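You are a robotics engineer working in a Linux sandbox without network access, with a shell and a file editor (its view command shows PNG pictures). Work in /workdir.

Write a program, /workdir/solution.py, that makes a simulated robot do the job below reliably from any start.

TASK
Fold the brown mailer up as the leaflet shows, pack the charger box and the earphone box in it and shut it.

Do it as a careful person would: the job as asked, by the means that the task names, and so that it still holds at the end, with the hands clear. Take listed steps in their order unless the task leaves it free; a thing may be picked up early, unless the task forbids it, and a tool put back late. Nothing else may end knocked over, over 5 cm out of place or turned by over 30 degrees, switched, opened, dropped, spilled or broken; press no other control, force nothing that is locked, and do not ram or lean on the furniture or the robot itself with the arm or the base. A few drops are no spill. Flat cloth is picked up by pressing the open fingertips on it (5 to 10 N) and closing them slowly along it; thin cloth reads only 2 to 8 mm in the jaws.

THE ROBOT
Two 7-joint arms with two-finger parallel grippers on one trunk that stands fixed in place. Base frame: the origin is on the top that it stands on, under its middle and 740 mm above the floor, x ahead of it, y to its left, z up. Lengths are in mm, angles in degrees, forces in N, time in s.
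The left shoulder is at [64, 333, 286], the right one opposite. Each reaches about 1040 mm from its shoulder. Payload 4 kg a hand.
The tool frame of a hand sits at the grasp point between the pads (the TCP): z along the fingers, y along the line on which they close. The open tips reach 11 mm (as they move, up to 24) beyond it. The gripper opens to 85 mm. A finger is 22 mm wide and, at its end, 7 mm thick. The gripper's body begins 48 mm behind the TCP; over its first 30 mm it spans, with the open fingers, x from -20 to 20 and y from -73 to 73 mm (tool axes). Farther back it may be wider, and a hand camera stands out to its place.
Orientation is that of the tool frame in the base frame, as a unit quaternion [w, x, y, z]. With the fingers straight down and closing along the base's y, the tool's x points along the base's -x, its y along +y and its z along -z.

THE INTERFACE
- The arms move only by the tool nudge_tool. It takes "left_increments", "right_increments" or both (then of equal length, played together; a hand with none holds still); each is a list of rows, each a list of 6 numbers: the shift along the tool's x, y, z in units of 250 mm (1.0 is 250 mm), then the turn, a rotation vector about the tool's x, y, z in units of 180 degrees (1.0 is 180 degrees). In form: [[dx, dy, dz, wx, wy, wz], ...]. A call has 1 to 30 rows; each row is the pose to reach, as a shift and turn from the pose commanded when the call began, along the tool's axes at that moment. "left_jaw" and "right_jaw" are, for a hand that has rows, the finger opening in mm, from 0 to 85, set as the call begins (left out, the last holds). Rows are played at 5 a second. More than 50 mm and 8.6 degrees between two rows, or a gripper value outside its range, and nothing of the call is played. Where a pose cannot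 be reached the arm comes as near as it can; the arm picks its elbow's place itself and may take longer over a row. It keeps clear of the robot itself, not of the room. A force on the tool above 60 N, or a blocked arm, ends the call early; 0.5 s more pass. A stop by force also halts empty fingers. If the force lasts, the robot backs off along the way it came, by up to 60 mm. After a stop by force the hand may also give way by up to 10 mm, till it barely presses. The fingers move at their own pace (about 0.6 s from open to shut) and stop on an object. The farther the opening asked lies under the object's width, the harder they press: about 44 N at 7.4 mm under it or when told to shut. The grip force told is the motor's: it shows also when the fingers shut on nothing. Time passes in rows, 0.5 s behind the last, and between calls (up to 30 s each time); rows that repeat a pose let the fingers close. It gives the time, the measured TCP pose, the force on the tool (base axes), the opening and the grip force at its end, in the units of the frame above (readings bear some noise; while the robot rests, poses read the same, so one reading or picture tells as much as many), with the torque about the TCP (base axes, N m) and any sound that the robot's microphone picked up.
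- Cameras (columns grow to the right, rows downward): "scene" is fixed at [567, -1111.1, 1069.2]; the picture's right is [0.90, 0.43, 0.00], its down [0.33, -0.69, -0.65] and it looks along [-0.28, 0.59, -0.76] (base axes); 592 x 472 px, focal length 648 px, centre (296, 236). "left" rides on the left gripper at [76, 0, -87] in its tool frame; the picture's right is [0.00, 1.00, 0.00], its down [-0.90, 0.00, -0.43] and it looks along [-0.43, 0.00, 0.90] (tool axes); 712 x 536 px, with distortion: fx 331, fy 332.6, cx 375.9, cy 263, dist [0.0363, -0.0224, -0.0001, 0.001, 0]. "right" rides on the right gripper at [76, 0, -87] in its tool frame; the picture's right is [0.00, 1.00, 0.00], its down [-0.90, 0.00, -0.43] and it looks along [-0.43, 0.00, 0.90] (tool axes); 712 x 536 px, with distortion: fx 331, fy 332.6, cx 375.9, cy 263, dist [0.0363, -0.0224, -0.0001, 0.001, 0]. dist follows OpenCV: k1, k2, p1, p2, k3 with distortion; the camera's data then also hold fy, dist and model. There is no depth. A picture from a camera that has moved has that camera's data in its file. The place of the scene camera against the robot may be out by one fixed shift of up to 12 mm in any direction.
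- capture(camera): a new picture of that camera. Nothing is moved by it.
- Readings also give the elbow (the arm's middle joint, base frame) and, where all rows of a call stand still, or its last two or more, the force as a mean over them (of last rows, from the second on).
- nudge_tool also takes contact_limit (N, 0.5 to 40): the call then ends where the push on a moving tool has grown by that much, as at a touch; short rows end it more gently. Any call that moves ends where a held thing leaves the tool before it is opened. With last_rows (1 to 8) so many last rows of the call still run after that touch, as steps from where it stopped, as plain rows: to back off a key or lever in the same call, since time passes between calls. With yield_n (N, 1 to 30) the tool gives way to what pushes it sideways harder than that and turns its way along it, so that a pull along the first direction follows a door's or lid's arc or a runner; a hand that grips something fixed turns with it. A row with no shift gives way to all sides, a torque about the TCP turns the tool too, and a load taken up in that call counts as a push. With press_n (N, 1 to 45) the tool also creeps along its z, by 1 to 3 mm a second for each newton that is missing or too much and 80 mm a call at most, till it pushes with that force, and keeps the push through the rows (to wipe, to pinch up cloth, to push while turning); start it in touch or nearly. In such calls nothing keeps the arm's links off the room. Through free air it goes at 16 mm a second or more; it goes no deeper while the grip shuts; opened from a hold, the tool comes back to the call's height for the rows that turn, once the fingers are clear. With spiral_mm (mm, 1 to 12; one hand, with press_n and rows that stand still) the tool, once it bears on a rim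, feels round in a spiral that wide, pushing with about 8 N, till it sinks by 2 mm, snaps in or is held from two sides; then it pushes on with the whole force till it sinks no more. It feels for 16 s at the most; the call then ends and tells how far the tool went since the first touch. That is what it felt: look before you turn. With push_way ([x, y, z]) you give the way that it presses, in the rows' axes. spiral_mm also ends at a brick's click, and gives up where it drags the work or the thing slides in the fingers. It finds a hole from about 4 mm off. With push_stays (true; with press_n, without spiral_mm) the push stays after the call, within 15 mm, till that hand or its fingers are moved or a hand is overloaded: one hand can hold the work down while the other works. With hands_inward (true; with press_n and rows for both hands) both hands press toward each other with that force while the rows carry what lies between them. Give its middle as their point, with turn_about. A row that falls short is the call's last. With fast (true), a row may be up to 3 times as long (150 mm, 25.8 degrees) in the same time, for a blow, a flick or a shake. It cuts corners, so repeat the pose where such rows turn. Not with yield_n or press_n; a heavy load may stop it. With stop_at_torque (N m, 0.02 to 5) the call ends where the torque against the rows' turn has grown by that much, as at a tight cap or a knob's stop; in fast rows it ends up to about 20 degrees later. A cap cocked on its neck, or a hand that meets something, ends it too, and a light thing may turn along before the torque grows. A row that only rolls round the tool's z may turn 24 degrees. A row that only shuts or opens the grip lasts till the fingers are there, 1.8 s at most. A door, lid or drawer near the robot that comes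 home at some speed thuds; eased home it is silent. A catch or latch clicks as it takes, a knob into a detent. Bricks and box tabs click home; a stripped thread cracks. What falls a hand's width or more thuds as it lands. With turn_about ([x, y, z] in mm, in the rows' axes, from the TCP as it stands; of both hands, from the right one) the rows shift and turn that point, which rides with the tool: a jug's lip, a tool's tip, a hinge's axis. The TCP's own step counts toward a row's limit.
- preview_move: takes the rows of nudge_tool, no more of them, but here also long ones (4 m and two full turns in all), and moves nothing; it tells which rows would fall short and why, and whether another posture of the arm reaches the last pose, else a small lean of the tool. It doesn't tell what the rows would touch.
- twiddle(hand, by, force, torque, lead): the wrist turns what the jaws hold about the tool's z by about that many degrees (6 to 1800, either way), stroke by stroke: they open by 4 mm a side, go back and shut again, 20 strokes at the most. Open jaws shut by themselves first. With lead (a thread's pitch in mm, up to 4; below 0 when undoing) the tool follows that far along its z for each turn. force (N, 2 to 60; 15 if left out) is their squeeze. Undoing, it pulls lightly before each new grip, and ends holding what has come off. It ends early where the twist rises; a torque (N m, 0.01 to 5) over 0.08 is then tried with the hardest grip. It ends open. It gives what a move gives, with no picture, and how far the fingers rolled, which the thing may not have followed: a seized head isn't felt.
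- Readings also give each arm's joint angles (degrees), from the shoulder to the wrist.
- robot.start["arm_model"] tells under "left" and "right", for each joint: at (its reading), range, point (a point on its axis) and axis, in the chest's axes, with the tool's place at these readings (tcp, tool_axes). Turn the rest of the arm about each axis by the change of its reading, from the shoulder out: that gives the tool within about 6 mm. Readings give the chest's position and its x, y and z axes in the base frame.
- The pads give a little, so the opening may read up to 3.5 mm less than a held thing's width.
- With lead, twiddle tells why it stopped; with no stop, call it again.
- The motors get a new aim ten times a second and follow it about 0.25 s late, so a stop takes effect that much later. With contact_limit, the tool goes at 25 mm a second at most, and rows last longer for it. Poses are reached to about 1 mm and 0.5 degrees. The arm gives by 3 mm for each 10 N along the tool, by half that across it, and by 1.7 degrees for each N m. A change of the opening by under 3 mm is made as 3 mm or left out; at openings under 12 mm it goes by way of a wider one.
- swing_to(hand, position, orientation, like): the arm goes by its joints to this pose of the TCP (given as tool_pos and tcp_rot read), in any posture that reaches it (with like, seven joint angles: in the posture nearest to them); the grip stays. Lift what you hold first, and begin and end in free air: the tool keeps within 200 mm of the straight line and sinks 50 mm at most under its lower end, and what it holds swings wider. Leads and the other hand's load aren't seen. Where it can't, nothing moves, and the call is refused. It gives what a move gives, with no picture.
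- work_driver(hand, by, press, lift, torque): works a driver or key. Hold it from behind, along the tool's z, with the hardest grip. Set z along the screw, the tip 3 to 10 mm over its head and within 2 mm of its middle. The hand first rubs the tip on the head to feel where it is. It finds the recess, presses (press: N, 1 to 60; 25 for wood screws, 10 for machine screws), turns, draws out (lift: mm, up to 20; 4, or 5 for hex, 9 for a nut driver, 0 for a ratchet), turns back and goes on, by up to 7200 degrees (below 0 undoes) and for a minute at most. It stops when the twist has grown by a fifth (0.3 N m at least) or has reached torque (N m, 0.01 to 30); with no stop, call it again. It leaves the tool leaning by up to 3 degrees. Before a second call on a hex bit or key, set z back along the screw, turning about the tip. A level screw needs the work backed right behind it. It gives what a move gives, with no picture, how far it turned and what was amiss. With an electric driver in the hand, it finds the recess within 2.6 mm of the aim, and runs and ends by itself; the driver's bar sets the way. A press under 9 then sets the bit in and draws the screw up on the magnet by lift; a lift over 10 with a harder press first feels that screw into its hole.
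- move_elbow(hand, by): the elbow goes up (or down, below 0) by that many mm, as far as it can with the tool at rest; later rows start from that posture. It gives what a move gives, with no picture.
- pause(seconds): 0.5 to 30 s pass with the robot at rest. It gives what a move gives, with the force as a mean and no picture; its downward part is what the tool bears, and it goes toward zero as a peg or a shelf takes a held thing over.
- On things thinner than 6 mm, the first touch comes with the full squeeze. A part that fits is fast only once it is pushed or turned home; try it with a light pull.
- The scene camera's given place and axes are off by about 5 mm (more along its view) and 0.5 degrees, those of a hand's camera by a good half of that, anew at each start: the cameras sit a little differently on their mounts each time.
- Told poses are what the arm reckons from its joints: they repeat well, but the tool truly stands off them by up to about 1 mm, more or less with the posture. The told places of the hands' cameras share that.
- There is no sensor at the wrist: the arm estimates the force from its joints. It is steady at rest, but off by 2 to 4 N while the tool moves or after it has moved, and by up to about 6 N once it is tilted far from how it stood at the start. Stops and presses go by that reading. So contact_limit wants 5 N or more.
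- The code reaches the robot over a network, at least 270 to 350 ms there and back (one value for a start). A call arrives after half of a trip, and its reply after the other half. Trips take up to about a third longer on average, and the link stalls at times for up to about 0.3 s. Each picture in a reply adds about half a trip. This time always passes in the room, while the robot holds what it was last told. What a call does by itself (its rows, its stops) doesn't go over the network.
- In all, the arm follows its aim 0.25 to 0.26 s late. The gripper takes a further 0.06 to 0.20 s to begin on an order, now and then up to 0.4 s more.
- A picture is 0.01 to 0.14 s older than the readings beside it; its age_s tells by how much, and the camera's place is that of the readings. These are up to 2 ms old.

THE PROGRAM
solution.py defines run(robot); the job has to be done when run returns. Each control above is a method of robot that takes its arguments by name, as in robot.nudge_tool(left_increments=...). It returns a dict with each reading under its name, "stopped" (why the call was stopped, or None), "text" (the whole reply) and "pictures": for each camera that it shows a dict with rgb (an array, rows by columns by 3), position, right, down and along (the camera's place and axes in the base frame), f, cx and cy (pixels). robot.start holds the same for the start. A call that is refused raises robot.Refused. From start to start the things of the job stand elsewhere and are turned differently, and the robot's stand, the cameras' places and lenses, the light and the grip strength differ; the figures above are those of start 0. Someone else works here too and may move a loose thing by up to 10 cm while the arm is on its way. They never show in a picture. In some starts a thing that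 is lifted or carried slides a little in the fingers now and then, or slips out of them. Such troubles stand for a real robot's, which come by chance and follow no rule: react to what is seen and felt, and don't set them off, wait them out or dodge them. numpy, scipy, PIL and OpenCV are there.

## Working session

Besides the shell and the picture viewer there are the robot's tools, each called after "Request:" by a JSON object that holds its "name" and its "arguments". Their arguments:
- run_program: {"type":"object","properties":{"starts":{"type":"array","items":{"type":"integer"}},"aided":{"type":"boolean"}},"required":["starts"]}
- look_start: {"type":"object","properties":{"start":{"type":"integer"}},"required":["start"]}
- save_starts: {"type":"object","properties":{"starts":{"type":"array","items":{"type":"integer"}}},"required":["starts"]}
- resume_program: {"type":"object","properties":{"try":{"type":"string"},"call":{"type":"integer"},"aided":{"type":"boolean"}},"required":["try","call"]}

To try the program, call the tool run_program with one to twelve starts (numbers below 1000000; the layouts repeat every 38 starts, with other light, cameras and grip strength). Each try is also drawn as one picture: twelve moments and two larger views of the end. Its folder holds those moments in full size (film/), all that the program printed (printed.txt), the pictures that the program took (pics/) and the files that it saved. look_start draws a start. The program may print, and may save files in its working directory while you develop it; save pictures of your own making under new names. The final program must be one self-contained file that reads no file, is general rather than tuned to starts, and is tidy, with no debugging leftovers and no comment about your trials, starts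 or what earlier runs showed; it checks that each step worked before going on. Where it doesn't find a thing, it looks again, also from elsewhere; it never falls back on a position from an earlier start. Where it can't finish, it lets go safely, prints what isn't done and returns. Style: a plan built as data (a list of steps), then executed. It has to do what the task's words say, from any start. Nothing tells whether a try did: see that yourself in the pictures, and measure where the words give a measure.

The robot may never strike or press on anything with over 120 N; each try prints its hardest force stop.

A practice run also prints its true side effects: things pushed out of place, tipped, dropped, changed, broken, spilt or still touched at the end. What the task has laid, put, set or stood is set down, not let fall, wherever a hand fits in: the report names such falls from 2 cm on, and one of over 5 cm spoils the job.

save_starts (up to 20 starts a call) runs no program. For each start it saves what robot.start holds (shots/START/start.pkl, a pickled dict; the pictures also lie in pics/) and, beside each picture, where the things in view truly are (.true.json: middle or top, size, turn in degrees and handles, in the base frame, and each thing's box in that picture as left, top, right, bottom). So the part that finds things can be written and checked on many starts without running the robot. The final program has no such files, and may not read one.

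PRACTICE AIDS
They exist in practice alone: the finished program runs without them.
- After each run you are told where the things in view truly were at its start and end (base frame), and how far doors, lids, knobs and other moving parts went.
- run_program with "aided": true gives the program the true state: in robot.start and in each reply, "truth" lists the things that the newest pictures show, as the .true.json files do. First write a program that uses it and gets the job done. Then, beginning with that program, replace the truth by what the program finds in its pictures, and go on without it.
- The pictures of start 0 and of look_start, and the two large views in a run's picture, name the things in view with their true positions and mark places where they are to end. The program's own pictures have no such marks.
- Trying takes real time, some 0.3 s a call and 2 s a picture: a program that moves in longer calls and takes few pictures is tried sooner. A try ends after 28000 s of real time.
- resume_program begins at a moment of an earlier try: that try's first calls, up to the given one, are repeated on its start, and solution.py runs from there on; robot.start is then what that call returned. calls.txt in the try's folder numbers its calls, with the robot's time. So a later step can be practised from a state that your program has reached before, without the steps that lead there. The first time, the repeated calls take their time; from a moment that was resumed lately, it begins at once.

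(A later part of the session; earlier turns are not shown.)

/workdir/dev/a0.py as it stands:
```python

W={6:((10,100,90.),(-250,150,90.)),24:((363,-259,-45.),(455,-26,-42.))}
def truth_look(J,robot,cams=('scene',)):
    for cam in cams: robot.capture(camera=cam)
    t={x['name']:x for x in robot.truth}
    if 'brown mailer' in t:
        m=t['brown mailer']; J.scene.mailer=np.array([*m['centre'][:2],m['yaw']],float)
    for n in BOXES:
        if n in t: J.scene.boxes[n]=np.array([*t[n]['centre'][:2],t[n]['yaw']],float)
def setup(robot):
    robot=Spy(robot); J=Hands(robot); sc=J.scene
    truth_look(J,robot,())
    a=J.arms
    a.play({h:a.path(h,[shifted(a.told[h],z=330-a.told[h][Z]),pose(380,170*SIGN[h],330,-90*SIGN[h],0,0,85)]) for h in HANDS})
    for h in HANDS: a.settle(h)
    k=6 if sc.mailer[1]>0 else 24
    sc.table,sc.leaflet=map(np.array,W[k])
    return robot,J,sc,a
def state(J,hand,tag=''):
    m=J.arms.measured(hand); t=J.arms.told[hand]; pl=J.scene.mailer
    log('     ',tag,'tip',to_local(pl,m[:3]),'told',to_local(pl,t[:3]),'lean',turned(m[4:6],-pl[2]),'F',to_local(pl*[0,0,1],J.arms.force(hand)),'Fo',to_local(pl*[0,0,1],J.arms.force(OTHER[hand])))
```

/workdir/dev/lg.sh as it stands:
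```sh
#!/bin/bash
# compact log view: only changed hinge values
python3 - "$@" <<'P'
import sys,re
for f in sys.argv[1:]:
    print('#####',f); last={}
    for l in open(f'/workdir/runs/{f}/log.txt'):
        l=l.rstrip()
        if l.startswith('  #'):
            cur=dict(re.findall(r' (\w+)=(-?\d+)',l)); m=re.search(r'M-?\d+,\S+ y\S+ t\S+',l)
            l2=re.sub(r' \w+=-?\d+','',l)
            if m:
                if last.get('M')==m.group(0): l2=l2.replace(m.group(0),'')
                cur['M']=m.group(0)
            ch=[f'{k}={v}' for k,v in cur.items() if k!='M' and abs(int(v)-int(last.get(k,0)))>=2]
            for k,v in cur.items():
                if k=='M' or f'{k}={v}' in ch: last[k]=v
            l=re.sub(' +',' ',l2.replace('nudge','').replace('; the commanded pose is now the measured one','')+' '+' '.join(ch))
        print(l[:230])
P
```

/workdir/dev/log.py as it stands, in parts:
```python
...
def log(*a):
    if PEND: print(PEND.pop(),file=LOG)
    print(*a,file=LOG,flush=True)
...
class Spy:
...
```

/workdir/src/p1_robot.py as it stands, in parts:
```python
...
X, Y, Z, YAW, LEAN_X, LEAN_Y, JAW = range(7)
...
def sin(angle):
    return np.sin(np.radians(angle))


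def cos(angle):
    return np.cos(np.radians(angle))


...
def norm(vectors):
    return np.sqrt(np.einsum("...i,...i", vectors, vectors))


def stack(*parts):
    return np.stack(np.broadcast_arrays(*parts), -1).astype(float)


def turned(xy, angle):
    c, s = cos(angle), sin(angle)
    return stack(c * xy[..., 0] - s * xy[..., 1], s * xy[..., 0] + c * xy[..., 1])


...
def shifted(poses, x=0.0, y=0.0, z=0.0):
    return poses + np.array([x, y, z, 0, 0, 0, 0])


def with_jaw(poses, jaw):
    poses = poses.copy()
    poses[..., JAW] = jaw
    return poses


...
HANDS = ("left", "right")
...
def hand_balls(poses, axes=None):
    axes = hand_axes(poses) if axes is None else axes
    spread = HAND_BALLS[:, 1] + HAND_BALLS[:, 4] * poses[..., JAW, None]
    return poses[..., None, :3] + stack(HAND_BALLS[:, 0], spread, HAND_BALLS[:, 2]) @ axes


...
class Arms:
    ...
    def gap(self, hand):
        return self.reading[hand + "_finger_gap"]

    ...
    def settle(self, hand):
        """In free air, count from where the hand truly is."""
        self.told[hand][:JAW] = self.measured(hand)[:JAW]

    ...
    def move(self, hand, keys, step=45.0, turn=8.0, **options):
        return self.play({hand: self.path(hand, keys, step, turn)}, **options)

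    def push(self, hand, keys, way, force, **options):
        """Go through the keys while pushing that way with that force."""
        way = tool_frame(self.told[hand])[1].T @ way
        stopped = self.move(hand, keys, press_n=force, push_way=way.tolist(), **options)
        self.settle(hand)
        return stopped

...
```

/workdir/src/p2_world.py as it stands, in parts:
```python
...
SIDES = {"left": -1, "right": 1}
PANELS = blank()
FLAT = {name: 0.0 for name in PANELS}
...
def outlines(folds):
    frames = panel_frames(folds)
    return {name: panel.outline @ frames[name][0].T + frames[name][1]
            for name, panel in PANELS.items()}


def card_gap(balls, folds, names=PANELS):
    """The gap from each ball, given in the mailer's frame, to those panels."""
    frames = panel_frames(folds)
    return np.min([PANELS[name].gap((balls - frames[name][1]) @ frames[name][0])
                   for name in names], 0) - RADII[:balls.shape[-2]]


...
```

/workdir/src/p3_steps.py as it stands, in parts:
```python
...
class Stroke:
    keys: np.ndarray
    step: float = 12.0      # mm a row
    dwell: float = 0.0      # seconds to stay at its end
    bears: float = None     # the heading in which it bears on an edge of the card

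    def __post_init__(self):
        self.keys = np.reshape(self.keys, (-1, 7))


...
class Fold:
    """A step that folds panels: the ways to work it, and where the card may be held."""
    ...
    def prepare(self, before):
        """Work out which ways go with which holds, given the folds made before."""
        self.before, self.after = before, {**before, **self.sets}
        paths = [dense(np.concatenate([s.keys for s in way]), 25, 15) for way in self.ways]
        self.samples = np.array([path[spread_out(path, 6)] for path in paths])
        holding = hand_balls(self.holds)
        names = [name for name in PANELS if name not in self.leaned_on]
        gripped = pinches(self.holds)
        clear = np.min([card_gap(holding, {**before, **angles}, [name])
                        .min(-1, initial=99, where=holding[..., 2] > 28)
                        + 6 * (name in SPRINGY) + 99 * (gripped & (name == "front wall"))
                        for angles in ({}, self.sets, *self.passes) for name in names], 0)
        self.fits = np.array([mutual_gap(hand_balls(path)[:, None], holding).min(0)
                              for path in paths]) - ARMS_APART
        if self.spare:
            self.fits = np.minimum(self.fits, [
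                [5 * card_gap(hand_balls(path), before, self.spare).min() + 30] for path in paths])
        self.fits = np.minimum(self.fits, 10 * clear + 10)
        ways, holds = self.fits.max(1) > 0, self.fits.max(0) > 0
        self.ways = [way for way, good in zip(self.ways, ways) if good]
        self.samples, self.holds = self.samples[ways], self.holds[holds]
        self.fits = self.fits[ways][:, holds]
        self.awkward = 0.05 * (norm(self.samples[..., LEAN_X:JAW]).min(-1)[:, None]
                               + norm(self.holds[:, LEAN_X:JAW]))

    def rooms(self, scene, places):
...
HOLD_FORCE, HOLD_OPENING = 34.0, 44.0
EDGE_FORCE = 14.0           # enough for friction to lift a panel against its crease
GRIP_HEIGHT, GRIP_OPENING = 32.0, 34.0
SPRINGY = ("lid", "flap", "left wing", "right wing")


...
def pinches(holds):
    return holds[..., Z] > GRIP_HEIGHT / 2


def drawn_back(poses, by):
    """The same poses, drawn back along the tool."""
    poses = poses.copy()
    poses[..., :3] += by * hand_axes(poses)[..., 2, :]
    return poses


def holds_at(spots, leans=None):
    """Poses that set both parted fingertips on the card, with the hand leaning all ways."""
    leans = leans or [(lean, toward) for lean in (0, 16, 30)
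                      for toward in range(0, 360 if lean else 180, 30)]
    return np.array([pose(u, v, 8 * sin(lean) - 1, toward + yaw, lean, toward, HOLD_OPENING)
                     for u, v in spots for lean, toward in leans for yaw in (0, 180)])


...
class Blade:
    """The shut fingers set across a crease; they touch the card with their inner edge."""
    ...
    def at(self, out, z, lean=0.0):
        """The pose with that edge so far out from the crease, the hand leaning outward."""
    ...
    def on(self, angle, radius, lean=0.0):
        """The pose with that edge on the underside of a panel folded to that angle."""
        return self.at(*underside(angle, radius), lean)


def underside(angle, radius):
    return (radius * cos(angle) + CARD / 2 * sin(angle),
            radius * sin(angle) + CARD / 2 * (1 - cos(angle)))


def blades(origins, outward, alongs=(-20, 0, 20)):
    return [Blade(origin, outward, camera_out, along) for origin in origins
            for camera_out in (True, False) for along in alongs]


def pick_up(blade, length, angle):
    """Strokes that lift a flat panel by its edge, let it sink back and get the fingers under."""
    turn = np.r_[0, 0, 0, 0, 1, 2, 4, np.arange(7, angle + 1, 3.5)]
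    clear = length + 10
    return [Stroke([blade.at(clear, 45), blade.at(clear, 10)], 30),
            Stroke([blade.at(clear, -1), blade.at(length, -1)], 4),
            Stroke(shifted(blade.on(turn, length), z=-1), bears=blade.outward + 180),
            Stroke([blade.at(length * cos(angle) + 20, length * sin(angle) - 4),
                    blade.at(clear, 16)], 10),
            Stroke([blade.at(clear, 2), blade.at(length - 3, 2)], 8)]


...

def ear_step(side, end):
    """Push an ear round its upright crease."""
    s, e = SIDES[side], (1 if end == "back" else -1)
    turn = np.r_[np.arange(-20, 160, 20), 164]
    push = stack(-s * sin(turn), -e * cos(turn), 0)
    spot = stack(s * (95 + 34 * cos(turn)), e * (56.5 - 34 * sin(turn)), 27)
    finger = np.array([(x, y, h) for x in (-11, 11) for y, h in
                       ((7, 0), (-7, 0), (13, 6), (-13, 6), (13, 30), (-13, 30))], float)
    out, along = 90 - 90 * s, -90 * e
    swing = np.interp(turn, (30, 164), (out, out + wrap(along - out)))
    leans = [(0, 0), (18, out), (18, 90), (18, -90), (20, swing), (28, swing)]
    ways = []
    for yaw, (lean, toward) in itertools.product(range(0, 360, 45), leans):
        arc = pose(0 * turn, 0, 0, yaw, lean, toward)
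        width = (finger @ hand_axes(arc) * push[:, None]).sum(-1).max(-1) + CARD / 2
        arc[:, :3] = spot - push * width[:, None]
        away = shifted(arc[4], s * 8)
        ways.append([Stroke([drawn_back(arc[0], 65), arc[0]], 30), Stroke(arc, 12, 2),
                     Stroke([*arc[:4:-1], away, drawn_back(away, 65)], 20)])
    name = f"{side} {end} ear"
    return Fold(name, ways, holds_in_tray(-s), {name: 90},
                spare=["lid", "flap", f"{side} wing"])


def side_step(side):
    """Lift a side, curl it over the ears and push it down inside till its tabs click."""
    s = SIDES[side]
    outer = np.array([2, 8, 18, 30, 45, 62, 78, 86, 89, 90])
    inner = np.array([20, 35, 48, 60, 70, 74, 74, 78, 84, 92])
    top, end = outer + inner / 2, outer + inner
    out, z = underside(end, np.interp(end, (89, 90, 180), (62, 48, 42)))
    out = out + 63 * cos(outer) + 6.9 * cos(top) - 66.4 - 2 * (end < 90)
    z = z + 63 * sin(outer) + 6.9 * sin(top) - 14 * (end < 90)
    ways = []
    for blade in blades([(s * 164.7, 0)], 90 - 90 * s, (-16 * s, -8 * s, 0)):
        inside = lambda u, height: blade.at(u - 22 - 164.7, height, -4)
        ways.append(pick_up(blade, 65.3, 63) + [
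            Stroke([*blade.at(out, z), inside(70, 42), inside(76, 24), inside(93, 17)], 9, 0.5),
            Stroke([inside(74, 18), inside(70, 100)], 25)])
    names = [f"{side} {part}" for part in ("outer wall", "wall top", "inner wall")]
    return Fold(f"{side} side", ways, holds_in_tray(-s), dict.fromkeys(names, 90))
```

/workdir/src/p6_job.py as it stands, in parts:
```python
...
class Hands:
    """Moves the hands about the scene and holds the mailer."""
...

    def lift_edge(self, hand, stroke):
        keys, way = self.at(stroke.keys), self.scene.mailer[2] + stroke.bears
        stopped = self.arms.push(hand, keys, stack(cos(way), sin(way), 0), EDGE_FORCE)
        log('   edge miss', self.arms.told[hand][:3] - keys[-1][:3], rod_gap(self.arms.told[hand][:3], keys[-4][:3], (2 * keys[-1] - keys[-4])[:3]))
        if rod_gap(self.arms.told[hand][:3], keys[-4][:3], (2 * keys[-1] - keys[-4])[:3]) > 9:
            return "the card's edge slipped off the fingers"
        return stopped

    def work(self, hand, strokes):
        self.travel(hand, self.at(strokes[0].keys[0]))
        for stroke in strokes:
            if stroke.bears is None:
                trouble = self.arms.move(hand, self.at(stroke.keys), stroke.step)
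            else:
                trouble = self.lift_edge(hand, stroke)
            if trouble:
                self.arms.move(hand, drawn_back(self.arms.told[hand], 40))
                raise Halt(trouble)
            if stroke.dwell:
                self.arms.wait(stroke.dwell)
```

```bash
cd /workdir; dev/lg.sh $(ls runs | tail -2)
```

```text
##### 020_start24
 #1 4s L19 g85.1R19 g85.1 l[0 0 -2] r[-1 0 -1] M256,-310,2 y-117 t0 
 #2 9s L17 g85.1R17 g85.1 l[0 0 -3] r[0 0 0] 
== flap
 room 6.694819508556975 right hold [-35. 152.   3. 210. -26. -15.  44.] way [ 35.  305.9  -1.   90.    0.    0.    0. ]
 #3 33s R4 g85.1 l[0 0 -2] r[0 0 -1] 
 #4 38s L19 g44.8 l[0 0 0] r[0 0 -1] 
 #5 42s L11 g44.8 l[0 0 0] r[0 0 -1] 
 #6 44s L5 g44.8 l[1 -1 0] r[0 0 -1] 
 #7 46s L6 g36.1 l[-1 3 12] r[0 0 -1] M257,-312,2 y-117 t0 lag[ -2.1 2.1 -12.8] 
 #8 48s L5 g45.1 l[-2 1 22] r[0 0 -1] M256,-312,2 y-117 t0 lag[ -4.1 6. -23.5] 
 #9 50s L4 g46.8 l[-3 2 33] r[0 0 -1] lag[ -5.6 9. -34. ] 
 work
 #12 55s R14 g0.0 l[-3 2 33] r[0 0 -1] 
 #13 56s R3 g0.0 l[-3 2 32] r[0 0 0] 
 #14 58s R6 g0.0 l[-3 2 32] r[2 -2 0] 
 #15 63s R18 g0.0 l[-4 2 33] r[7 -8 1] M256,-310,2 y-118 t0 lag[ 4.1 0. -3.5] T=44
   edge miss [-4.1 -0.   3.5] 2.098307050792993
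 #16 64s R5 g0.0 l[-4 2 33] r[-1 0 0] lag[ 5.8 -5. 4.6] T=18
 #17 66s R4 g0.0 l[-4 2 33] r[7 -5 0] lag[ 0. -2.1 0.8] 
 #18 70s R16 g0.0 l[-4 2 33] r[3 -2 0] lag[ 2.8 -3. 1.6] T=121
 #19 73s R12 g0.0 l[-4 2 33] r[0 -1 -2] lag[ 5.2 -4.3 3.3] T=61
== left wing
 drag right [  0.  228.9  32.  180.   26.    0.   34. ] [ 280. -400.  -75.]
 #22 76s L6 g43.1 l[1 -1 0] r[1 -1 -2] M255,-309,2 y-118 t0 stopped in row 4 (left hand): the held thing left the tool 
 #23 78s L6 g43.1 l[-1 -2 0] r[1 -1 -2] 
 #24 82s R12 g33.9 l[-1 -2 0] r[0 -1 -2] lag[ 4.7 -4.5 2.8] 
 #25 84s move_ l[-1 -2 0] r[-1 0 -2] right hand out of reach, approached as far as the arm can: row 1 
 #26 86s R6 g33.9 l[-1 -2 0] r[0 0 -1] M247,-303,2 y-117 t0 
 #27 87s R1 g2.8 l[-1 -2 0] r[-1 0 3] M258,-306,2 y-118 t0 lag[ 0.2 0.4 -2.6] T=89
 #28 90s L10 g43.1 l[0 0 0] r[-1 0 2] M258,-307,2 y-118 t0 
 #29 93s R8 g3.1 l[0 0 -1] r[0 -2 5] M279,-394,2 y-76 t0 lag[-0.7 2.1 -2.7] 
 #30 94s R1 g33.9 l[0 0 -1] r[0 0 -2] M273,-396,2 y-76 t0 lag[-0.5 2.2 -2.7] T=67
 #31 96s R6 g33.9 l[0 0 -1] r[0 1 -4] M274,-396,2 y-76 t0 T=61
 room 30.51023186022924 left hold [ 55. 175.   3.  30.  26.  15.  44.] way [-163.9  187.     1.4  360.    -0.   -20.     0. ]
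 #33 102s R18 g44.0 l[0 0 -1] r[0 1 -2] 
 #34 103s R3 g44.0 l[0 0 -1] r[0 0 0] 
 #35 105s R5 g44.0 l[0 0 -1] r[1 1 0] 
 #36 107s R6 g45.9 l[0 0 -1] r[1 -1 24] lag[ -4.2 3.4 -11.9] 
 #37 108s R2 g45.6 l[0 0 -1] r[0 -1 31] lag[ -5.1 3.6 -15.2] 
 work
 #40 113s L13 g0.0 l[0 0 -1] r[0 0 31] lag[ 0.3 -2.7 2.4] 
 #41 114s L3 g0.0 l[1 -1 0] r[0 -1 31] 
 #42 117s L6 g0.0 l[0 0 0] r[0 0 31] 
 #43 121s L18 g0.0 l[-1 6 3] r[2 -1 30] lag[-2.4 7.6 -3.4] Lw=50
   edge miss [ 2.4 -7.6  3.4] 4.560826190951803
 #44 123s L5 g0.0 l[0 -1 0] r[2 -1 30] lag[0.1 3.2 2.9] Lw=21
 #45 124s L4 g0.0 l[-1 1 0] r[2 -1 30] lag[0.3 2.2 3.2] 
 #46 128s L16 g0.0 l[0 2 2] r[1 -1 30] lag[-0. 2.7 -0.4] Lw=172
 #47 134s pause l[0 2 3] r[1 -1 30] 
 #48 137s L12 g0.0 l[0 0 -1] r[1 -1 30] lag[0.3 2.1 3.4] Lw=101
== right wing
 room 31.822330515467115 right hold [-25. 160.   3. 180. -30.   0.  44.] way [163.9 187.   -1.    0.    0.    0.    0. ]
 #51 139s R6 g43.1 l[0 0 -1] r[0 0 -4] stopped in row 4 (right hand): the held thing left the tool 
 #52 141s R6 g43.1 l[0 0 -1] r[0 0 -1] 
 #53 146s L18 g44.5 l[0 0 0] r[0 0 -1] 
 #54 148s L5 g44.5 l[-1 -1 0] r[0 0 -1] lag[0.2 2.6 2.1] 
 #55 149s L5 g44.5 l[0 -1 0] r[0 0 -1] 
 #56 152s L6 g45.1 l[-3 2 13] r[0 0 -1] M275,-398,2 y-76 t0 lag[ -2.2 2. -11.9] 
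 #57 154s L5 g45.9 l[-4 4 25] r[0 0 -1] lag[ -3.8 5.5 -23.4] 
 #58 155s L3 g45.6 l[-4 3 32] r[0 0 -1] lag[ -5.1 7.3 -30.7] Lw=99
 work
 #61 158s R6 g0.0 l[-3 3 32] r[0 0 -1] 
 #62 160s move_ l[-4 3 32] r[-2 0 -2] right hand out of reach, approached as far as the arm can: row 1 
 #63 161s R3 g0.0 l[-4 3 32] r[-1 0 0] 
 #64 163s R6 g0.0 l[-4 3 32] r[0 -3 1] lag[-0.1 1. -1. ] 
 #65 168s R18 g0.0 l[-4 3 32] r[0 -4 0] lag[ 2.6 -10.3 -0. ] Rw=54
   edge miss [-2.6 10.3  0. ] 8.623005134791963
 #66 169s R5 g0.0 l[-4 3 32] r[0 -1 0] Rw=24
 #67 172s R4 g0.0 l[-3 3 32] r[0 -1 0] lag[ 0.2 -1.4 1. ] 
 #68 176s R16 g0.0 l[-4 3 32] r[-1 -3 7] lag[ 1. -0.2 -2. ] Rw=172
 #69 181s pause l[-3 3 32] r[-1 -3 7] 
 #70 184s R12 g0.0 l[-4 3 32] r[-2 0 0] lag[ 0.3 -1.1 0.9] Rw=101
== front wall
 room 30.944958503572845 right hold [-40.   25.    1.2 150.  -13.9   8.   44. ] way [  45.  -140.     1.4   90.    20.     0.     0. ]
 #73 186s L6 g43.1 l[0 -1 0] r[-2 0 0] M274,-397,2 y-76 t0 stopped in row 4 (left hand): the held thing left the tool 
 #74 188s L6 g43.1 l[0 0 0] r[-2 0 0] 
 #75 190s L5 g43.1 l[0 0 -1] r[-2 0 0] 
 #76 192s L5 g43.1 l[0 0 0] r[-2 0 0] 
 #77 194s L6 g44.0 l[0 3 12] r[-2 0 0] M275,-398,2 y-76 t0 lag[ -1.9 1. -10.9] 
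 #78 196s L5 g45.6 l[-1 5 26] r[-2 0 0] lag[ -2.9 4.6 -22.4] 
 #79 197s L3 g46.5 l[-2 6 31] r[-2 0 0] lag[ -3.4 6.5 -28.5] 
 work
 #82 202s R12 g0.0 l[-2 6 32] r[0 0 -2] 
 #83 204s R3 g0.0 l[-2 6 32] r[0 0 -1] 
 #84 206s R6 g0.0 l[-2 6 32] r[-5 -1 1] 
 #85 210s R18 g0.0 l[-1 5 32] r[-1 0 -2] M278,-399,2 y-74 t0 lag[-28.1 -7.1 0.4] 
   edge miss [28.1  7.1 -0.4] 24.372235631943006
 #86 212s R1 g0.0 l[-1 5 32] r[0 0 -2] 
HALT the card's edge slipped off the fingers
##### 020_start6
 #1 4s L18 g85.1R18 g85.1 l[0 1 -2] r[-1 0 0] M224,64,2 y57 t0 
 #2 9s L18 g85.1R18 g85.1 l[-1 0 -1] r[-1 0 0] 
 #3 14s L21 g85.1R21 g85.1 l[0 2 -1] r[-1 0 0] 
== front wall
 room 31.907984192494947 left hold [-40.   25.    1.2  90.    0.   16.   44. ] way [  45. -140.   -1.  -90.    0.    0.    0.]
 #4 48s R9 g44.4 l[0 2 -1] r[0 -1 0] 
 #5 50s R5 g44.4 l[0 2 -1] r[0 0 1] 
 #6 53s R6 g44.4 l[0 2 -1] r[-1 -1 25] lag[ 1.6 -3.6 -11.1] 
 #7 55s R2 g46.0 l[0 2 -1] r[-1 -2 33] lag[ 1.5 -4.1 -14.2] 
 work
 #10 58s L8 g0.0 l[-1 3 0] r[-2 -2 33] 
 #11 60s L3 g0.0 l[0 2 0] r[-2 -2 33] 
 #12 62s L6 g0.0 l[1 0 1] r[-2 -2 32] lag[-0. 0.8 -1.6] 
 #13 67s L18 g0.0 l[11 1 4] r[-4 -1 31] M221,68,2 y59 t0 lag[ 6.3 -6.1 -4. ] F=43
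   edge miss [-6.3  6.1  4. ] 4.976714996201581
 #14 69s L6 g0.0 l[0 1 0] r[-4 -1 31] lag[ 7.9 -2.3 3.7] F=17
 #15 70s L4 g0.0 l[5 -1 3] r[-4 -1 31] lag[ 5.9 -0.8 1.6] 
 #16 74s L16 g0.0 l[8 -4 33] r[-4 -1 31] lag[ 1.1 2.9 -13.2] F=149 Lfe=-32 Rfe=-32
 #17 78s pause l[3 -3 18] r[-4 -1 31] F=160 Lfe=-76 Rfe=-76
 #18 81s L12 g0.0 l[0 1 -2] r[-4 -1 31] lag[ 6.7 -1.3 3.3] F=91 Lfe=-40 Rfe=-40
== flap
 drag right [  0.  -56.5  32.    0.   26.    0.   34. ] [240. 200. -30.]
 #21 84s R6 g44.0 l[0 1 -2] r[0 0 0] stopped in row 4 (right hand): the held thing left the tool 
 #22 86s R6 g44.0 l[0 1 -2] r[0 0 1] 
 #23 90s L11 g0.0 l[1 3 1] r[0 0 1] lag[4.1 2.1 0.8] 
 #24 94s R14 g34.1 l[1 3 1] r[-2 0 0] 
 #25 96s R5 g34.1 l[1 3 1] r[0 0 0] 
 #26 97s R1 g2.9 l[1 3 1] r[0 0 0] 
 #27 101s R15 g2.9 l[1 3 1] r[0 -2 -1] M240,201,2 y-30 t0 F=89
 #28 102s R1 g34.1 l[1 3 1] r[0 -2 -1] 
 #29 104s R5 g34.1 l[1 3 1] r[0 -1 -1] 
 room 30.40367146570977 left hold [-35. 152.   3. 300.  15. -26.  44.] way [ 35.  305.9   1.4  90.   20.   -0.    0. ]
 #31 107s R9 g44.0 l[1 3 1] r[0 -1 -1] 
 #32 109s move_ l[1 3 1] r[0 -1 -1] right hand out of reach, approached as far as the arm can: row 1 
 #33 111s R5 g44.0 l[1 3 1] r[0 0 0] 
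 #34 113s R6 g44.9 l[1 3 1] r[-1 -7 15] M240,203,2 y-30 t0 lag[ -1.4 -1.2 -12. ] 
 #35 115s R4 g45.5 l[1 3 1] r[-2 -8 26] lag[ -2.4 -4.2 -21.8] 
 #36 116s R2 g46.0 l[1 3 1] r[-1 -9 31] lag[ -2.8 -5.7 -26.7] 
 work
 #39 122s L16 g0.0 l[-1 2 0] r[-2 -9 31] lag[-0.5 -1.8 -1.7] 
 #40 123s L3 g0.0 l[-1 2 0] r[-2 -9 31] 
 #41 125s L6 g0.0 l[0 5 0] r[-2 -9 31] 
 #42 130s L18 g0.0 l[3 11 0] r[-2 -9 31] T=43
   edge miss [-0.2 -1.   0.6] 0.5459674212036418
 #43 132s L5 g0.0 l[-1 2 0] r[-2 -9 31] lag[2.2 4.1 2. ] T=17
 #44 133s L4 g0.0 l[2 8 1] r[-2 -9 31] T=19
 #45 137s L16 g0.0 l[1 5 -1] r[-2 -9 31] lag[1.4 2.1 0.4] T=119
 #46 140s L12 g0.0 l[-2 1 -1] r[-2 -9 31] lag[1.9 3.1 1.8] T=61
== left wing
 room 30.383618483272283 left hold [ 25.  160.    1.2 330.   13.9  -8.   44. ] way [-163.9  187.     1.4  180.     0.    20.     0. ]
 #49 143s R6 g44.0 l[-2 0 -1] r[0 0 0] M239,202,2 y-30 t0 stopped in row 4 (right hand): the held thing left the tool 
 #50 145s R6 g44.0 l[-2 0 -1] r[0 -1 -1] 
 #51 147s R5 g44.0 l[-2 1 -1] r[0 -1 0] 
 #52 149s R5 g44.0 l[-2 1 -1] r[1 -1 -1] 
 #53 151s R6 g44.4 l[-2 1 -1] r[0 -5 12] M239,203,2 y-30 t0 lag[ -2.1 -0.9 -11.1] 
 #54 152s R5 g45.5 l[-2 1 -1] r[0 -8 25] lag[ -3.4 -4.2 -22.8] 
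 #55 154s R3 g46.0 l[-2 1 -1] r[-1 -9 32] lag[ -4. -5.9 -28.5] 
 work
 #58 158s L12 g0.0 l[1 0 -1] r[-1 -9 32] lag[2.6 3.8 0.2] 
 #59 160s move_ l[0 0 0] r[-1 -9 32] left hand out of reach, approached as far as the arm can: row 1 
 #60 162s L3 g0.0 l[0 1 0] r[-1 -9 32] 
 #61 164s L6 g0.0 l[-3 3 2] r[-1 -9 32] 
 #62 168s L18 g0.0 l[-4 3 1] r[-1 -9 32] lag[-3.8 2.9 -0.7] Lw=45
   edge miss [ 3.8 -2.9  0.7] 3.4733825134745953
 #63 170s L5 g0.0 l[0 0 0] r[-1 -9 32] lag[-1.3 1.3 0.8] Lw=18
 #64 172s L4 g0.0 l[0 1 0] r[-1 -9 32] lag[-1.1 0.7 0.4] 
 #65 176s L16 g0.0 l[-2 3 3] r[-1 -8 32] lag[-1.2 0.7 -0.6] Lw=172
 #66 180s pause l[-1 2 3] r[-1 -8 32] 
 #67 184s L12 g0.0 l[0 0 -1] r[-1 -8 32] Lw=100
== right wing
 room 29.08527450371949 right hold [-25. 190.   3. 150. -26.  15.  44.] way [163.9 187.    1.4   0.    0.  -20.    0. ]
 #70 186s R6 g44.0 l[0 0 -1] r[0 0 -1] M239,202,2 y-30 t0 stopped in row 4 (right hand): the held thing left the tool 
 #71 188s R6 g44.0 l[0 0 -1] r[0 0 -2] 
 #72 190s L5 g44.4 l[0 2 0] r[0 0 -1] 
 #73 191s move_ l[0 2 -1] r[0 0 -1] left hand out of reach, approached as far as the arm can: row 1 
 #74 193s L5 g44.4 l[0 0 1] r[0 0 -1] M203,210,2 y-34 t0 lag[ 1.3 0.9 -0.8] Lw=124 T=49
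 #75 196s L6 g45.5 l[0 6 36] r[0 0 -1] M202,211,2 y-34 t0 lag[ -0.2 -1.6 -11.4] Lw=131 T=46
 work
 #78 199s R5 g0.0 l[0 6 36] r[0 -1 0] lag[ 0.5 -0.6 1.3] 
 #79 202s R3 g0.0 l[0 6 36] r[0 -2 0] 
 #80 204s R6 g0.0 l[0 6 36] r[0 -2 0] M202,210,2 y-34 t0 lag[-0.5 0.3 -1.7] 
 #81 208s R18 g0.0 l[1 5 34] r[3 -9 7] M202,210,2 y-33 t0 lag[11.8 -7.8 -6.9] Rw=55
   edge miss [-11.8   7.8   6.9] 8.33691773194131
 #82 210s R6 g0.0 l[1 5 34] r[0 -1 0] lag[ 5.7 -3.9 6.1] Rw=25
 #83 212s R4 g0.0 l[1 5 34] r[4 -3 0] lag[ 4.1 -2.8 5.4] 
 #84 216s R16 g0.0 l[1 5 34] r[1 -5 7] lag[ 4.4 -2.8 -0.2] Rw=172
 #85 220s pause l[1 5 34] r[1 -5 7] 
 #86 224s R12 g0.0 l[1 5 34] r[0 -1 -1] lag[ 5.6 -3.4 5.3] Rw=101
== back wall
 drag right [  0.  -56.5  32.  180.   26.    0.   34. ] [240. 200. -30.]
 #89 227s L6 g44.4 l[0 1 -1] r[0 -1 -1] M187,215,2 y-32 t0 stopped in row 4 (left hand): the held thing left the tool Lw=101
 #90 229s L6 g44.4 l[0 2 -4] r[0 -1 -1] 
 #91 233s R18 g34.1 l[0 2 -4] r[0 -1 -1] 
 #92 235s R5 g34.1 l[0 2 -3] r[0 -1 -2] lag[ 4.1 -2.2 3.7] 
 #93 238s move_ l[0 2 -3] r[0 -1 -1] right hand out of reach, approached as far as the arm can: row 1 
 #94 240s R5 g34.1 l[0 2 -3] r[1 -1 0] 
 #95 241s R1 g2.9 l[0 2 -4] r[1 0 0] M189,218,2 y-33 t0 
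 #96 242s R2 g2.9 l[0 2 -3] r[-2 -2 1] M227,208,2 y-30 t0 
 #97 244s R1 g34.1 l[0 2 -4] r[0 -1 -1] 
 #98 245s R5 g34.1 l[0 2 -3] r[0 0 -1] 
 room 23.81960083190404 left hold [ -20.   -27.     1.5 -110.    -6.2  -16.9   44. ] way [ -1.  236.5  11.   90.   20.   30.    0. ]
 #100 249s R12 g44.0 l[0 2 -3] r[0 -1 1] 
 #101 251s R5 g47.5 l[0 2 -3] r[0 -3 14] M204,191,2 y-18 t0 lag[-2.3 -0.9 -8.1] F=153 Lfe=-46 Rfe=-46
 #102 253s R6 g46.9 l[0 2 -3] r[4 1 20] M204,190,2 y-17 t0 lag[ -5. -6.8 -12.3] F=160 Lfe=-75 Rfe=-75
 #103 255s R5 g49.3 l[0 2 -3] r[2 1 34] M203,189,2 y-17 t0 lag[ -2. -13.1 -22. ] F=158 Lfe=-71 Rfe=-71
 #104 257s R5 g51.7 l[0 2 -3] r[0 11 34] M204,182,2 y-17 t0 lag[ 0.3 -16.6 -23.2] F=160 Lfe=-75 Rfe=-75
 work
 #107 261s L11 g0.0 l[0 1 0] r[-1 11 35] Lfe=-77 Rfe=-77
 #108 263s L3 g0.0 l[0 3 -1] r[0 11 33] M204,181,2 y-17 t0 
 #109 268s L25 g0.0 l[0 0 1] r[-1 5 36] M203,177,2 y-16 t0 lag[ 0. -0.6 1.6] Lid=19 T=61
 #110 272s L15 g0.0 l[0 1 3] r[-1 6 36] 
 #111 277s pause l[0 1 3] r[-1 5 35] 
 #112 283s L24 g0.0 l[-2 1 0] r[-1 5 35] Lid=4 Rw=90 T=42
== left front ear
 drag left [  0.  -56.5  32.    0.   26.    0.   34. ] [280. 320.  90.]
 #115 286s R7 g44.9 l[-2 1 -1] r[-1 -1 1] M197,148,2 y-7 t0 stopped in row 6 (right hand): the held thing left the tool F=125 Lfe=-45 Lid=11 Rfe=-45 T=47
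 #116 289s R6 g44.0 l[-2 1 -1] r[0 -1 -1] M198,151,2 y-6 t0 F=96
 #117 292s R10 g44.0 l[-2 1 -1] r[-1 -1 0] 
 #118 297s L22 g34.1 l[0 2 1] r[-1 -1 0] lag[ 0.9 -0.5 2.8] 
 #119 299s move_ l[0 2 0] r[-1 -1 0] left hand out of reach, approached as far as the arm can: row 1 
 #120 301s L5 g34.1 l[0 1 0] r[-1 -1 0] M196,155,2 y-7 t0 F=103
 #121 303s L1 g2.9 l[0 1 1] r[-1 -1 0] M208,176,2 y-16 t0 F=90
 #122 307s L19 g3.3 l[0 0 0] r[-1 -1 0] M280,326,2 y90 t1 B=-2
 #123 309s L1 g34.1 l[0 0 -2] r[-1 -1 0] M280,326,6 y90 t1 
 #124 311s L5 g34.1 l[0 0 -1] r[-1 -1 0] lag[-0.3 -0.7 -1.4] 
 room 32.1345622126426 right hold [ 52.  -56.5  32.    0.   12.    0.   34. ] way [-120.8  -85.    27.   225.     0.     0.     0. ]
 #126 312s L2 g34.1 l[1 1 0] r[-1 -1 0] 
 #127 314s L5 g34.1 l[1 0 0] r[-1 -1 0] lag[ 1.1 -1.2 0.2] 
 #128 316s L1 g2.9 l[0 1 0] r[-1 -1 0] M278,326,6 y90 t1 lag[ 1.4 -1. 0.1] F=88
 work
 #131 321s R18 g0.0 l[0 1 0] r[-1 -1 0] M279,326,6 y90 t1 
 #132 324s R8 g0.0 l[1 0 0] r[-1 -2 0] lag[-1.2 1.5 0.1] 
 #133 325s R4 g0.0 l[2 3 0] r[0 -5 42] M278,328,5 y91 t2 lag[ -7.2 -7.7 -30.7] Lfe=-61 Lo=3
 #134 330s R17 g0.0 l[0 13 -5] r[-3 -26 42] M279,333,4 y89 t2 lag[ -7.9 4.7 -27.7] F=91 Lfe=158
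 #135 332s pause l[-1 15 -4] r[-2 -25 41] M279,334,5 y89 t2 
 #136 335s R10 g0.0 l[0 1 0] r[0 -1 0] M279,326,6 y90 t1 F=88 Lfe=72
== left back ear
 room 35.614382408147016 right hold [ 52.  -56.5  32.    0.   12.    0.   34. ] way [-120.3   86.5   27.   270.   -20.     0.     0. ]
 work
 #141 340s R7 g0.0 l[0 2 0] r[0 -1 0] M279,327,6 y90 t1 
 #142 341s R4 g0.0 l[0 1 0] r[0 -1 -1] Lid=1
 #143 345s R16 g0.0 l[0 1 0] r[0 -1 -1] 
 #144 348s pause l[0 1 0] r[0 -1 -1] 
 #145 351s R11 g0.0 l[0 1 0] r[0 0 0] 
== right front ear
 room 31.41592140691351 left hold [-52.  -56.5  32.  180.  -12.   -0.   34. ] way [120.1 -87.1  27.   45.   18.    0.    0. ]
 #148 353s L1 g34.1 l[1 1 0] r[0 0 0] M278,326,6 y90 t2 lag[ 1.1 -1. 0.2] 
 #149 355s L5 g34.1 l[0 2 -1] r[0 0 0] 
 #150 358s R12 g34.1 l[0 2 -1] r[0 -2 0] M278,326,7 y90 t2 
 #151 360s R5 g34.1 l[0 2 -1] r[0 -2 0] M277,326,7 y90 t2 
 #152 362s R1 g2.9 l[0 2 -1] r[-1 -1 0] M279,326,7 y90 t2 
 work
 #155 365s L6 g0.0 l[0 0 0] r[-1 -2 0] 
 #156 366s move_ l[0 0 -1] r[0 -2 0] left hand out of reach, approached as far as the arm can: row 1 
 #157 368s L4 g0.0 l[4 5 36] r[0 -1 0] M277,323,6 y90 t3 lag[ -7.9 -5.4 -16.5] Rbe=2 Rfe=-52 Ro=4
 #158 372s L18 g0.0 l[-1 6 -2] r[0 -5 0] M282,323,7 y89 t2 lag[-0.8 -1.7 0.8] Rfe=149
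 #159 375s pause l[-1 6 -2] r[0 -5 0] 
 #160 378s L10 g0.0 l[0 1 0] r[0 0 -1] M279,326,7 y90 t2 Rfe=85
== right back ear
 room 39.24242318790541 left hold [-52.  -56.5  32.  180.  -12.   -0.   34. ] way [119.9  87.5  27.  270.   28.    0.    0. ]
 work
 #165 384s L17 g0.0 l[1 1 -1] r[-1 0 0] lag[-0.3 1.5 0.4] 
 #166 386s L4 g0.0 l[0 1 0] r[-1 0 -1] 
 #167 390s L16 g0.0 l[0 2 -1] r[-1 0 -1] M279,325,7 y90 t1 
 #168 392s pause l[0 1 -1] r[-1 0 -1] M279,325,7 y90 t2 
 #169 396s L11 g0.0 l[-1 0 -3] r[0 0 0] 
== right side
 room 30.511454068014785 left hold [-52.  -56.5  32.  180.  -24.   -0.   34. ] way [251.    0.    0.9   0.    0.  -16.    0. ]
 #172 398s R1 g34.1 l[0 0 -3] r[0 0 0] M278,326,7 y90 t2 
 #173 400s R5 g34.1 l[0 0 -3] r[-1 -1 0] 
 #174 401s R2 g34.1 l[0 0 -3] r[0 -1 -1] 
 #175 403s R5 g34.1 l[-1 0 -2] r[0 -2 0] 
 #176 404s R1 g2.9 l[-1 0 -3] r[0 -2 0] M279,325,7 y90 t2 
 work
 #179 408s L12 g0.0 l[-1 1 0] r[0 -2 0] 
 #180 410s move_ l[-1 1 -1] r[0 -2 -1] left hand out of reach, approached as far as the arm can: row 1 
 #181 411s L3 g0.0 l[0 1 0] r[0 -1 0] 
 #182 413s L6 g0.0 l[0 2 1] r[0 0 0] 
 #183 419s L24 g0.0 l[-1 5 0] r[0 -4 0] M279,324,7 y90 t2 lag[ 0.2 22. -0.4] Ri=66 Rt=14
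   edge miss [ -0.2 -22.    0.4] 13.566749550042786
 #184 420s L1 g0.0 l[0 0 -2] r[0 -2 0] M279,326,8 y90 t2 Ri=30 Ro=-2 Rt=1
HALT the card's edge slipped off the fingers
```

```bash
cd /workdir
python3 - <<'E'
p='/workdir/src/p3_steps.py'; s=open(p).read()
a=s.index("        holding = hand_balls(self.holds)"); b=s.index("        self.fits = np.array([mutual_gap")
s=s[:a]+'''        holding = hand_balls(self.holds)
        coming = hand_balls(np.array([drawn_back(self.holds, by) for by in range(0, 81, 16)]))
        clear = np.min(
            [holding_gap(coming, self.holds, before, PANELS).min(0)]
            + [holding_gap(holding, self.holds, {**before, **angles}, set(PANELS) - {*self.leaned_on})
               for angles in (self.sets, *self.passes)], 0)
'''+s[b:]
s=s.replace('''        self.fits = np.minimum(self.fits, 10 * clear + 10)
''','''        aside = np.array([off_line(way, self.holds) for way in self.ways])
        self.fits = np.minimum(self.fits, np.minimum(5 * clear + 5, 4 * (36 - aside)))
''')
s=s.replace('''        self.awkward = 0.05 * (norm(self.samples[..., LEAN_X:JAW]).min(-1)[:, None]
                               + norm(self.holds[:, LEAN_X:JAW]))
''','''        self.awkward = 0.05 * (2 * norm(self.samples[..., LEAN_X:JAW]).min(-1)[:, None]
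                               + norm(self.holds[:, LEAN_X:JAW]) + aside[ways][:, holds])
''')
s=s.replace('''def drawn_back(''','''def holding_gap(balls, holds, folds, names):
    """The gap from a holding hand to the raised panels, but for the one that it pinches."""
    raised = [name for name, outline in outlines(folds).items()
              if name in names and outline[:, 2].max() > 8]
    return np.min([card_gap(balls, folds, [name]).min(-1)
                   + 99 * (pinches(holds) & (name == "front wall")) for name in raised]
                  + [np.full(balls.shape[:-2], 99.0)], 0)


def off_line(way, holds):
    """How far pressing holds lie beside the line on which this way bears on the card."""
    for stroke in way:
        if stroke.bears:
            aside = turned(holds - stroke.keys[0], -stroke.toward)[:, 1]
            return np.where(pinches(holds), 20.0, np.abs(aside))
    return np.zeros(len(holds))


def drawn_back(''')
s=s.replace('''    bears: float = None     # the heading in which it bears on an edge of the card
''','''    bears: float = 0.0      # the force with which it bears on an edge of the card
    toward: float = 0.0     # the heading of that force
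''')
s=s.replace('''EDGE_FORCE = 14.0           # enough for friction to lift a panel against its crease
''','').replace('''SPRINGY = ("lid", "flap", "left wing", "right wing")
''','''WALL_BEND, WALL_DWELL = 154.0, 12.0     # a wall bent over this far springs back to upright
''')
a=s.index("def pick_up("); b=s.index("def ear_step(")
s=s[:a]+'''def pick_up(blade, length, angle, force):
    """Strokes that lift a flat panel by friction, let it sink back and get the fingers under."""
    turn = np.r_[0, 0, 0, 0, 1, 2, 4, np.arange(7, angle + 1, 3.5)]
    clear = length + 10
    return [Stroke([blade.at(clear, 45), blade.at(clear, 10)], 30),
            Stroke([blade.at(clear, -1), blade.at(length, -1)], 4),
            Stroke(shifted(blade.on(turn, length), z=-1), bears=force, toward=blade.outward + 180),
            Stroke([blade.at(clear, 16), blade.at(clear, 2), blade.at(length - 3, 2)], 10)]


def crease(blade, length, force, most, dwell, lean):
    """Fold a flat panel over to that angle and let it spring back."""
    rising, over = np.arange(20, 91, 10), np.linspace(90, most, 10)
    out, z = underside(rising, length)
    back = np.linspace(most, 80, 6)
    leaning = lambda angle: lean * np.clip((angle - 80) / 50, 0, 1)
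    return pick_up(blade, length, 38.5, force) + [
        Stroke(np.r_[blade.at(out - 2, z - 14), blade.on(over, length - 13, leaning(over))],
               12, dwell),
        Stroke(np.r_[blade.on(back, length - 13, leaning(back)),
                     [blade.at(length, length - 13), blade.at(length, length + 30)]], 18)]


def crease_step(name, length, force, spots, most, dwell, rest, held):
    panel = PANELS[name]
    origins = [panel.hinge[:2] + spot for spot in np.array(spots, float)]
    ways = [crease(blade, length, force, most, dwell, lean)
            for blade in blades(origins, panel.outward) for lean in (0, 18)[:1 + (most > 120)]]
    return Fold(name, ways, holds_at(held), {name: rest}, [{name: 120}, {name: most}])


def flap_step():
    return crease_step("flap", 56, 13, [(-35, 0), (0, 0), (35, 0)], 118, 0, 60,
                       [(u, 145) for u in (-30, 0, 30)])


def wing_step(side):
    s = SIDES[side]
    return crease_step(f"{side} wing", 56, 10, [(0, 187)], 169, 4, 100,
                       [(-s * u, v) for u, v in ((15, 160), (15, 180), (35, 170))])


def front_step():
    step = crease_step("front wall", 62.5, 14, [(-32, 0), (32, 0)], WALL_BEND, WALL_DWELL, 90,
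                       [(u, 25) for u in (-30, 0, 30)])
    step.sets.update({f"{side} front ear": -20 for side in SIDES})
    return step


def back_step():
    """Raise the lid, slide down to the back wall and fold that over.

    The lid meets the holding hand on the way, which sets it leaning back.
    """
    ways = []
    for blade in [Blade((0, 56.5), 90, True, along) for along in (-20, 0, 20)]:
        turn = np.linspace(0, 1, 9)
        wall, lid = 68 * turn, 98 * turn
        out, z = 63 * cos(wall) + 109.5 * cos(lid), 63 * sin(wall) + 109.5 * sin(lid)
        over = np.linspace(90, WALL_BEND, 8)
        ways.append([
            Stroke([blade.at(235, 60, 30), blade.at(215, 14, 30)], 30),
            Stroke(np.r_[blade.at(out - 2, np.maximum(z - 18, 14), 30),
                         [blade.at(8, 85, 30), blade.on(88, 44, 34)]], 18),
            Stroke(blade.on(over, 44, 34), 8, WALL_DWELL),
            Stroke(np.r_[blade.on(over[::-1], 44, 34),
                         [blade.at(50, 25, 34), blade.at(170, 25, 30), blade.at(190, 60, 30)]], 14)])
    holds = holds_at([(u, -14) for u in (-20, 0, 20)], [(14, -90), (15, -105), (15, -75)])
    sets = {"back wall": 90, "lid": -35, **{f"{side} back ear": -20 for side in SIDES}}
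    return Fold("back wall", ways, holds, sets, leaned_on=["lid", "flap", "left wing", "right wing"])


'''+s[b:]
s=s.replace("turn = np.r_[np.arange(-20, 160, 20), 164]","turn = np.r_[np.arange(-60, 160, 20), 164]").replace("arc[4], s * 8","arc[6], s * 8").replace("*arc[:4:-1]","*arc[:6:-1]")
s=s.replace("pick_up(blade, 65.3, 63)","pick_up(blade, 65.3, 49, 8)")
open(p,'w').write(s)
p='/workdir/src/p6_job.py'; s=open(p).read()
a=s.index("    def lift_edge"); b=s.index("    def work(")
s=s[:a]+'''    def lift_edge(self, hand, stroke):
        """Bear on a panel's edge, lift it and draw off.  Returns what went wrong, or None."""
        keys, toward = self.at(stroke.keys), self.scene.mailer[2] + stroke.toward
        way = stack(cos(toward), sin(toward), 0)
        stopped = self.arms.push(hand, keys, way, stroke.bears)
        beyond = (self.arms.told[hand] - keys[-1])[:3] @ way
        log('   edge beyond %.1f' % beyond, self.arms.told[hand][:3] - keys[-1][:3])
        self.arms.move(hand, shifted(self.arms.told[hand], *(-(30 + beyond) * way)), 10)
        self.arms.settle(hand)
        return stopped or ("the card's edge slipped off the fingers" if beyond > 18 else None)

'''+s[b:]
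s=s.replace("if stroke.bears is None:","if not stroke.bears:")
open(p,'w').write(s)
p='/workdir/dev/a0.py'; s=open(p).read()
s+='''
def resume(robot,k):
    robot=Spy(robot); J=Hands(robot); sc=J.scene; a=J.arms
    sc.table,sc.leaflet=map(np.array,W[k])
    for h in HANDS:
        if 1<a.gap(h)<8: a.move(h,with_jaw(a.told[h],34))
        if a.told[h][Z]<60:
            for _ in range(2):
                if not a.move(h,drawn_back(a.told[h],110-a.told[h][Z]),20): break
        a.settle(h)
    truth_look(J,robot,('scene','left','right'))
    return robot,J,sc,a
'''
open(p,'w').write(s)
E
cat > /tmp/t5.py <<'E'
exec(open('/workdir/dev/fake.py').read())
steps=[front_step(),flap_step(),wing_step('left'),wing_step('right'),back_step()]+[ear_step(s,e) for s in SIDES for e in('front','back')]+[side_step(s) for s in ('right','left')]
f=FLAT
for s in steps:
    n=len(s.ways),len(s.holds); t=time.time(); s.prepare(f); f=s.after; print(s.name,n,s.fits.shape,(s.fits>10).sum(),pinches(s.holds).sum(),'%.1f'%s.fits.max(),'%.1fs'%(time.time()-t))
E
python3 /tmp/t5.py
```

```text
front wall (24, 180) (18, 27) 64 0 25.7 0.8s
flap (18, 180) (18, 65) 83 0 30.4 0.5s
left wing (12, 180) (10, 104) 264 0 61.1 0.3s
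right wing (12, 180) (10, 64) 76 0 42.5 0.3s
back wall (3, 18) (3, 5) 6 0 16.7 0.0s
left front ear (48, 140) (22, 35) 225 15 73.7 0.4s
left back ear (48, 140) (6, 17) 37 10 52.6 0.4s
right front ear (48, 140) (22, 27) 133 15 63.7 0.4s
right back ear (48, 140) (6, 11) 22 10 50.2 0.4s
right side (6, 140) (6, 9) 9 9 34.0 0.2s
left side (6, 140) (4, 7) 9 7 34.0 0.1s
```

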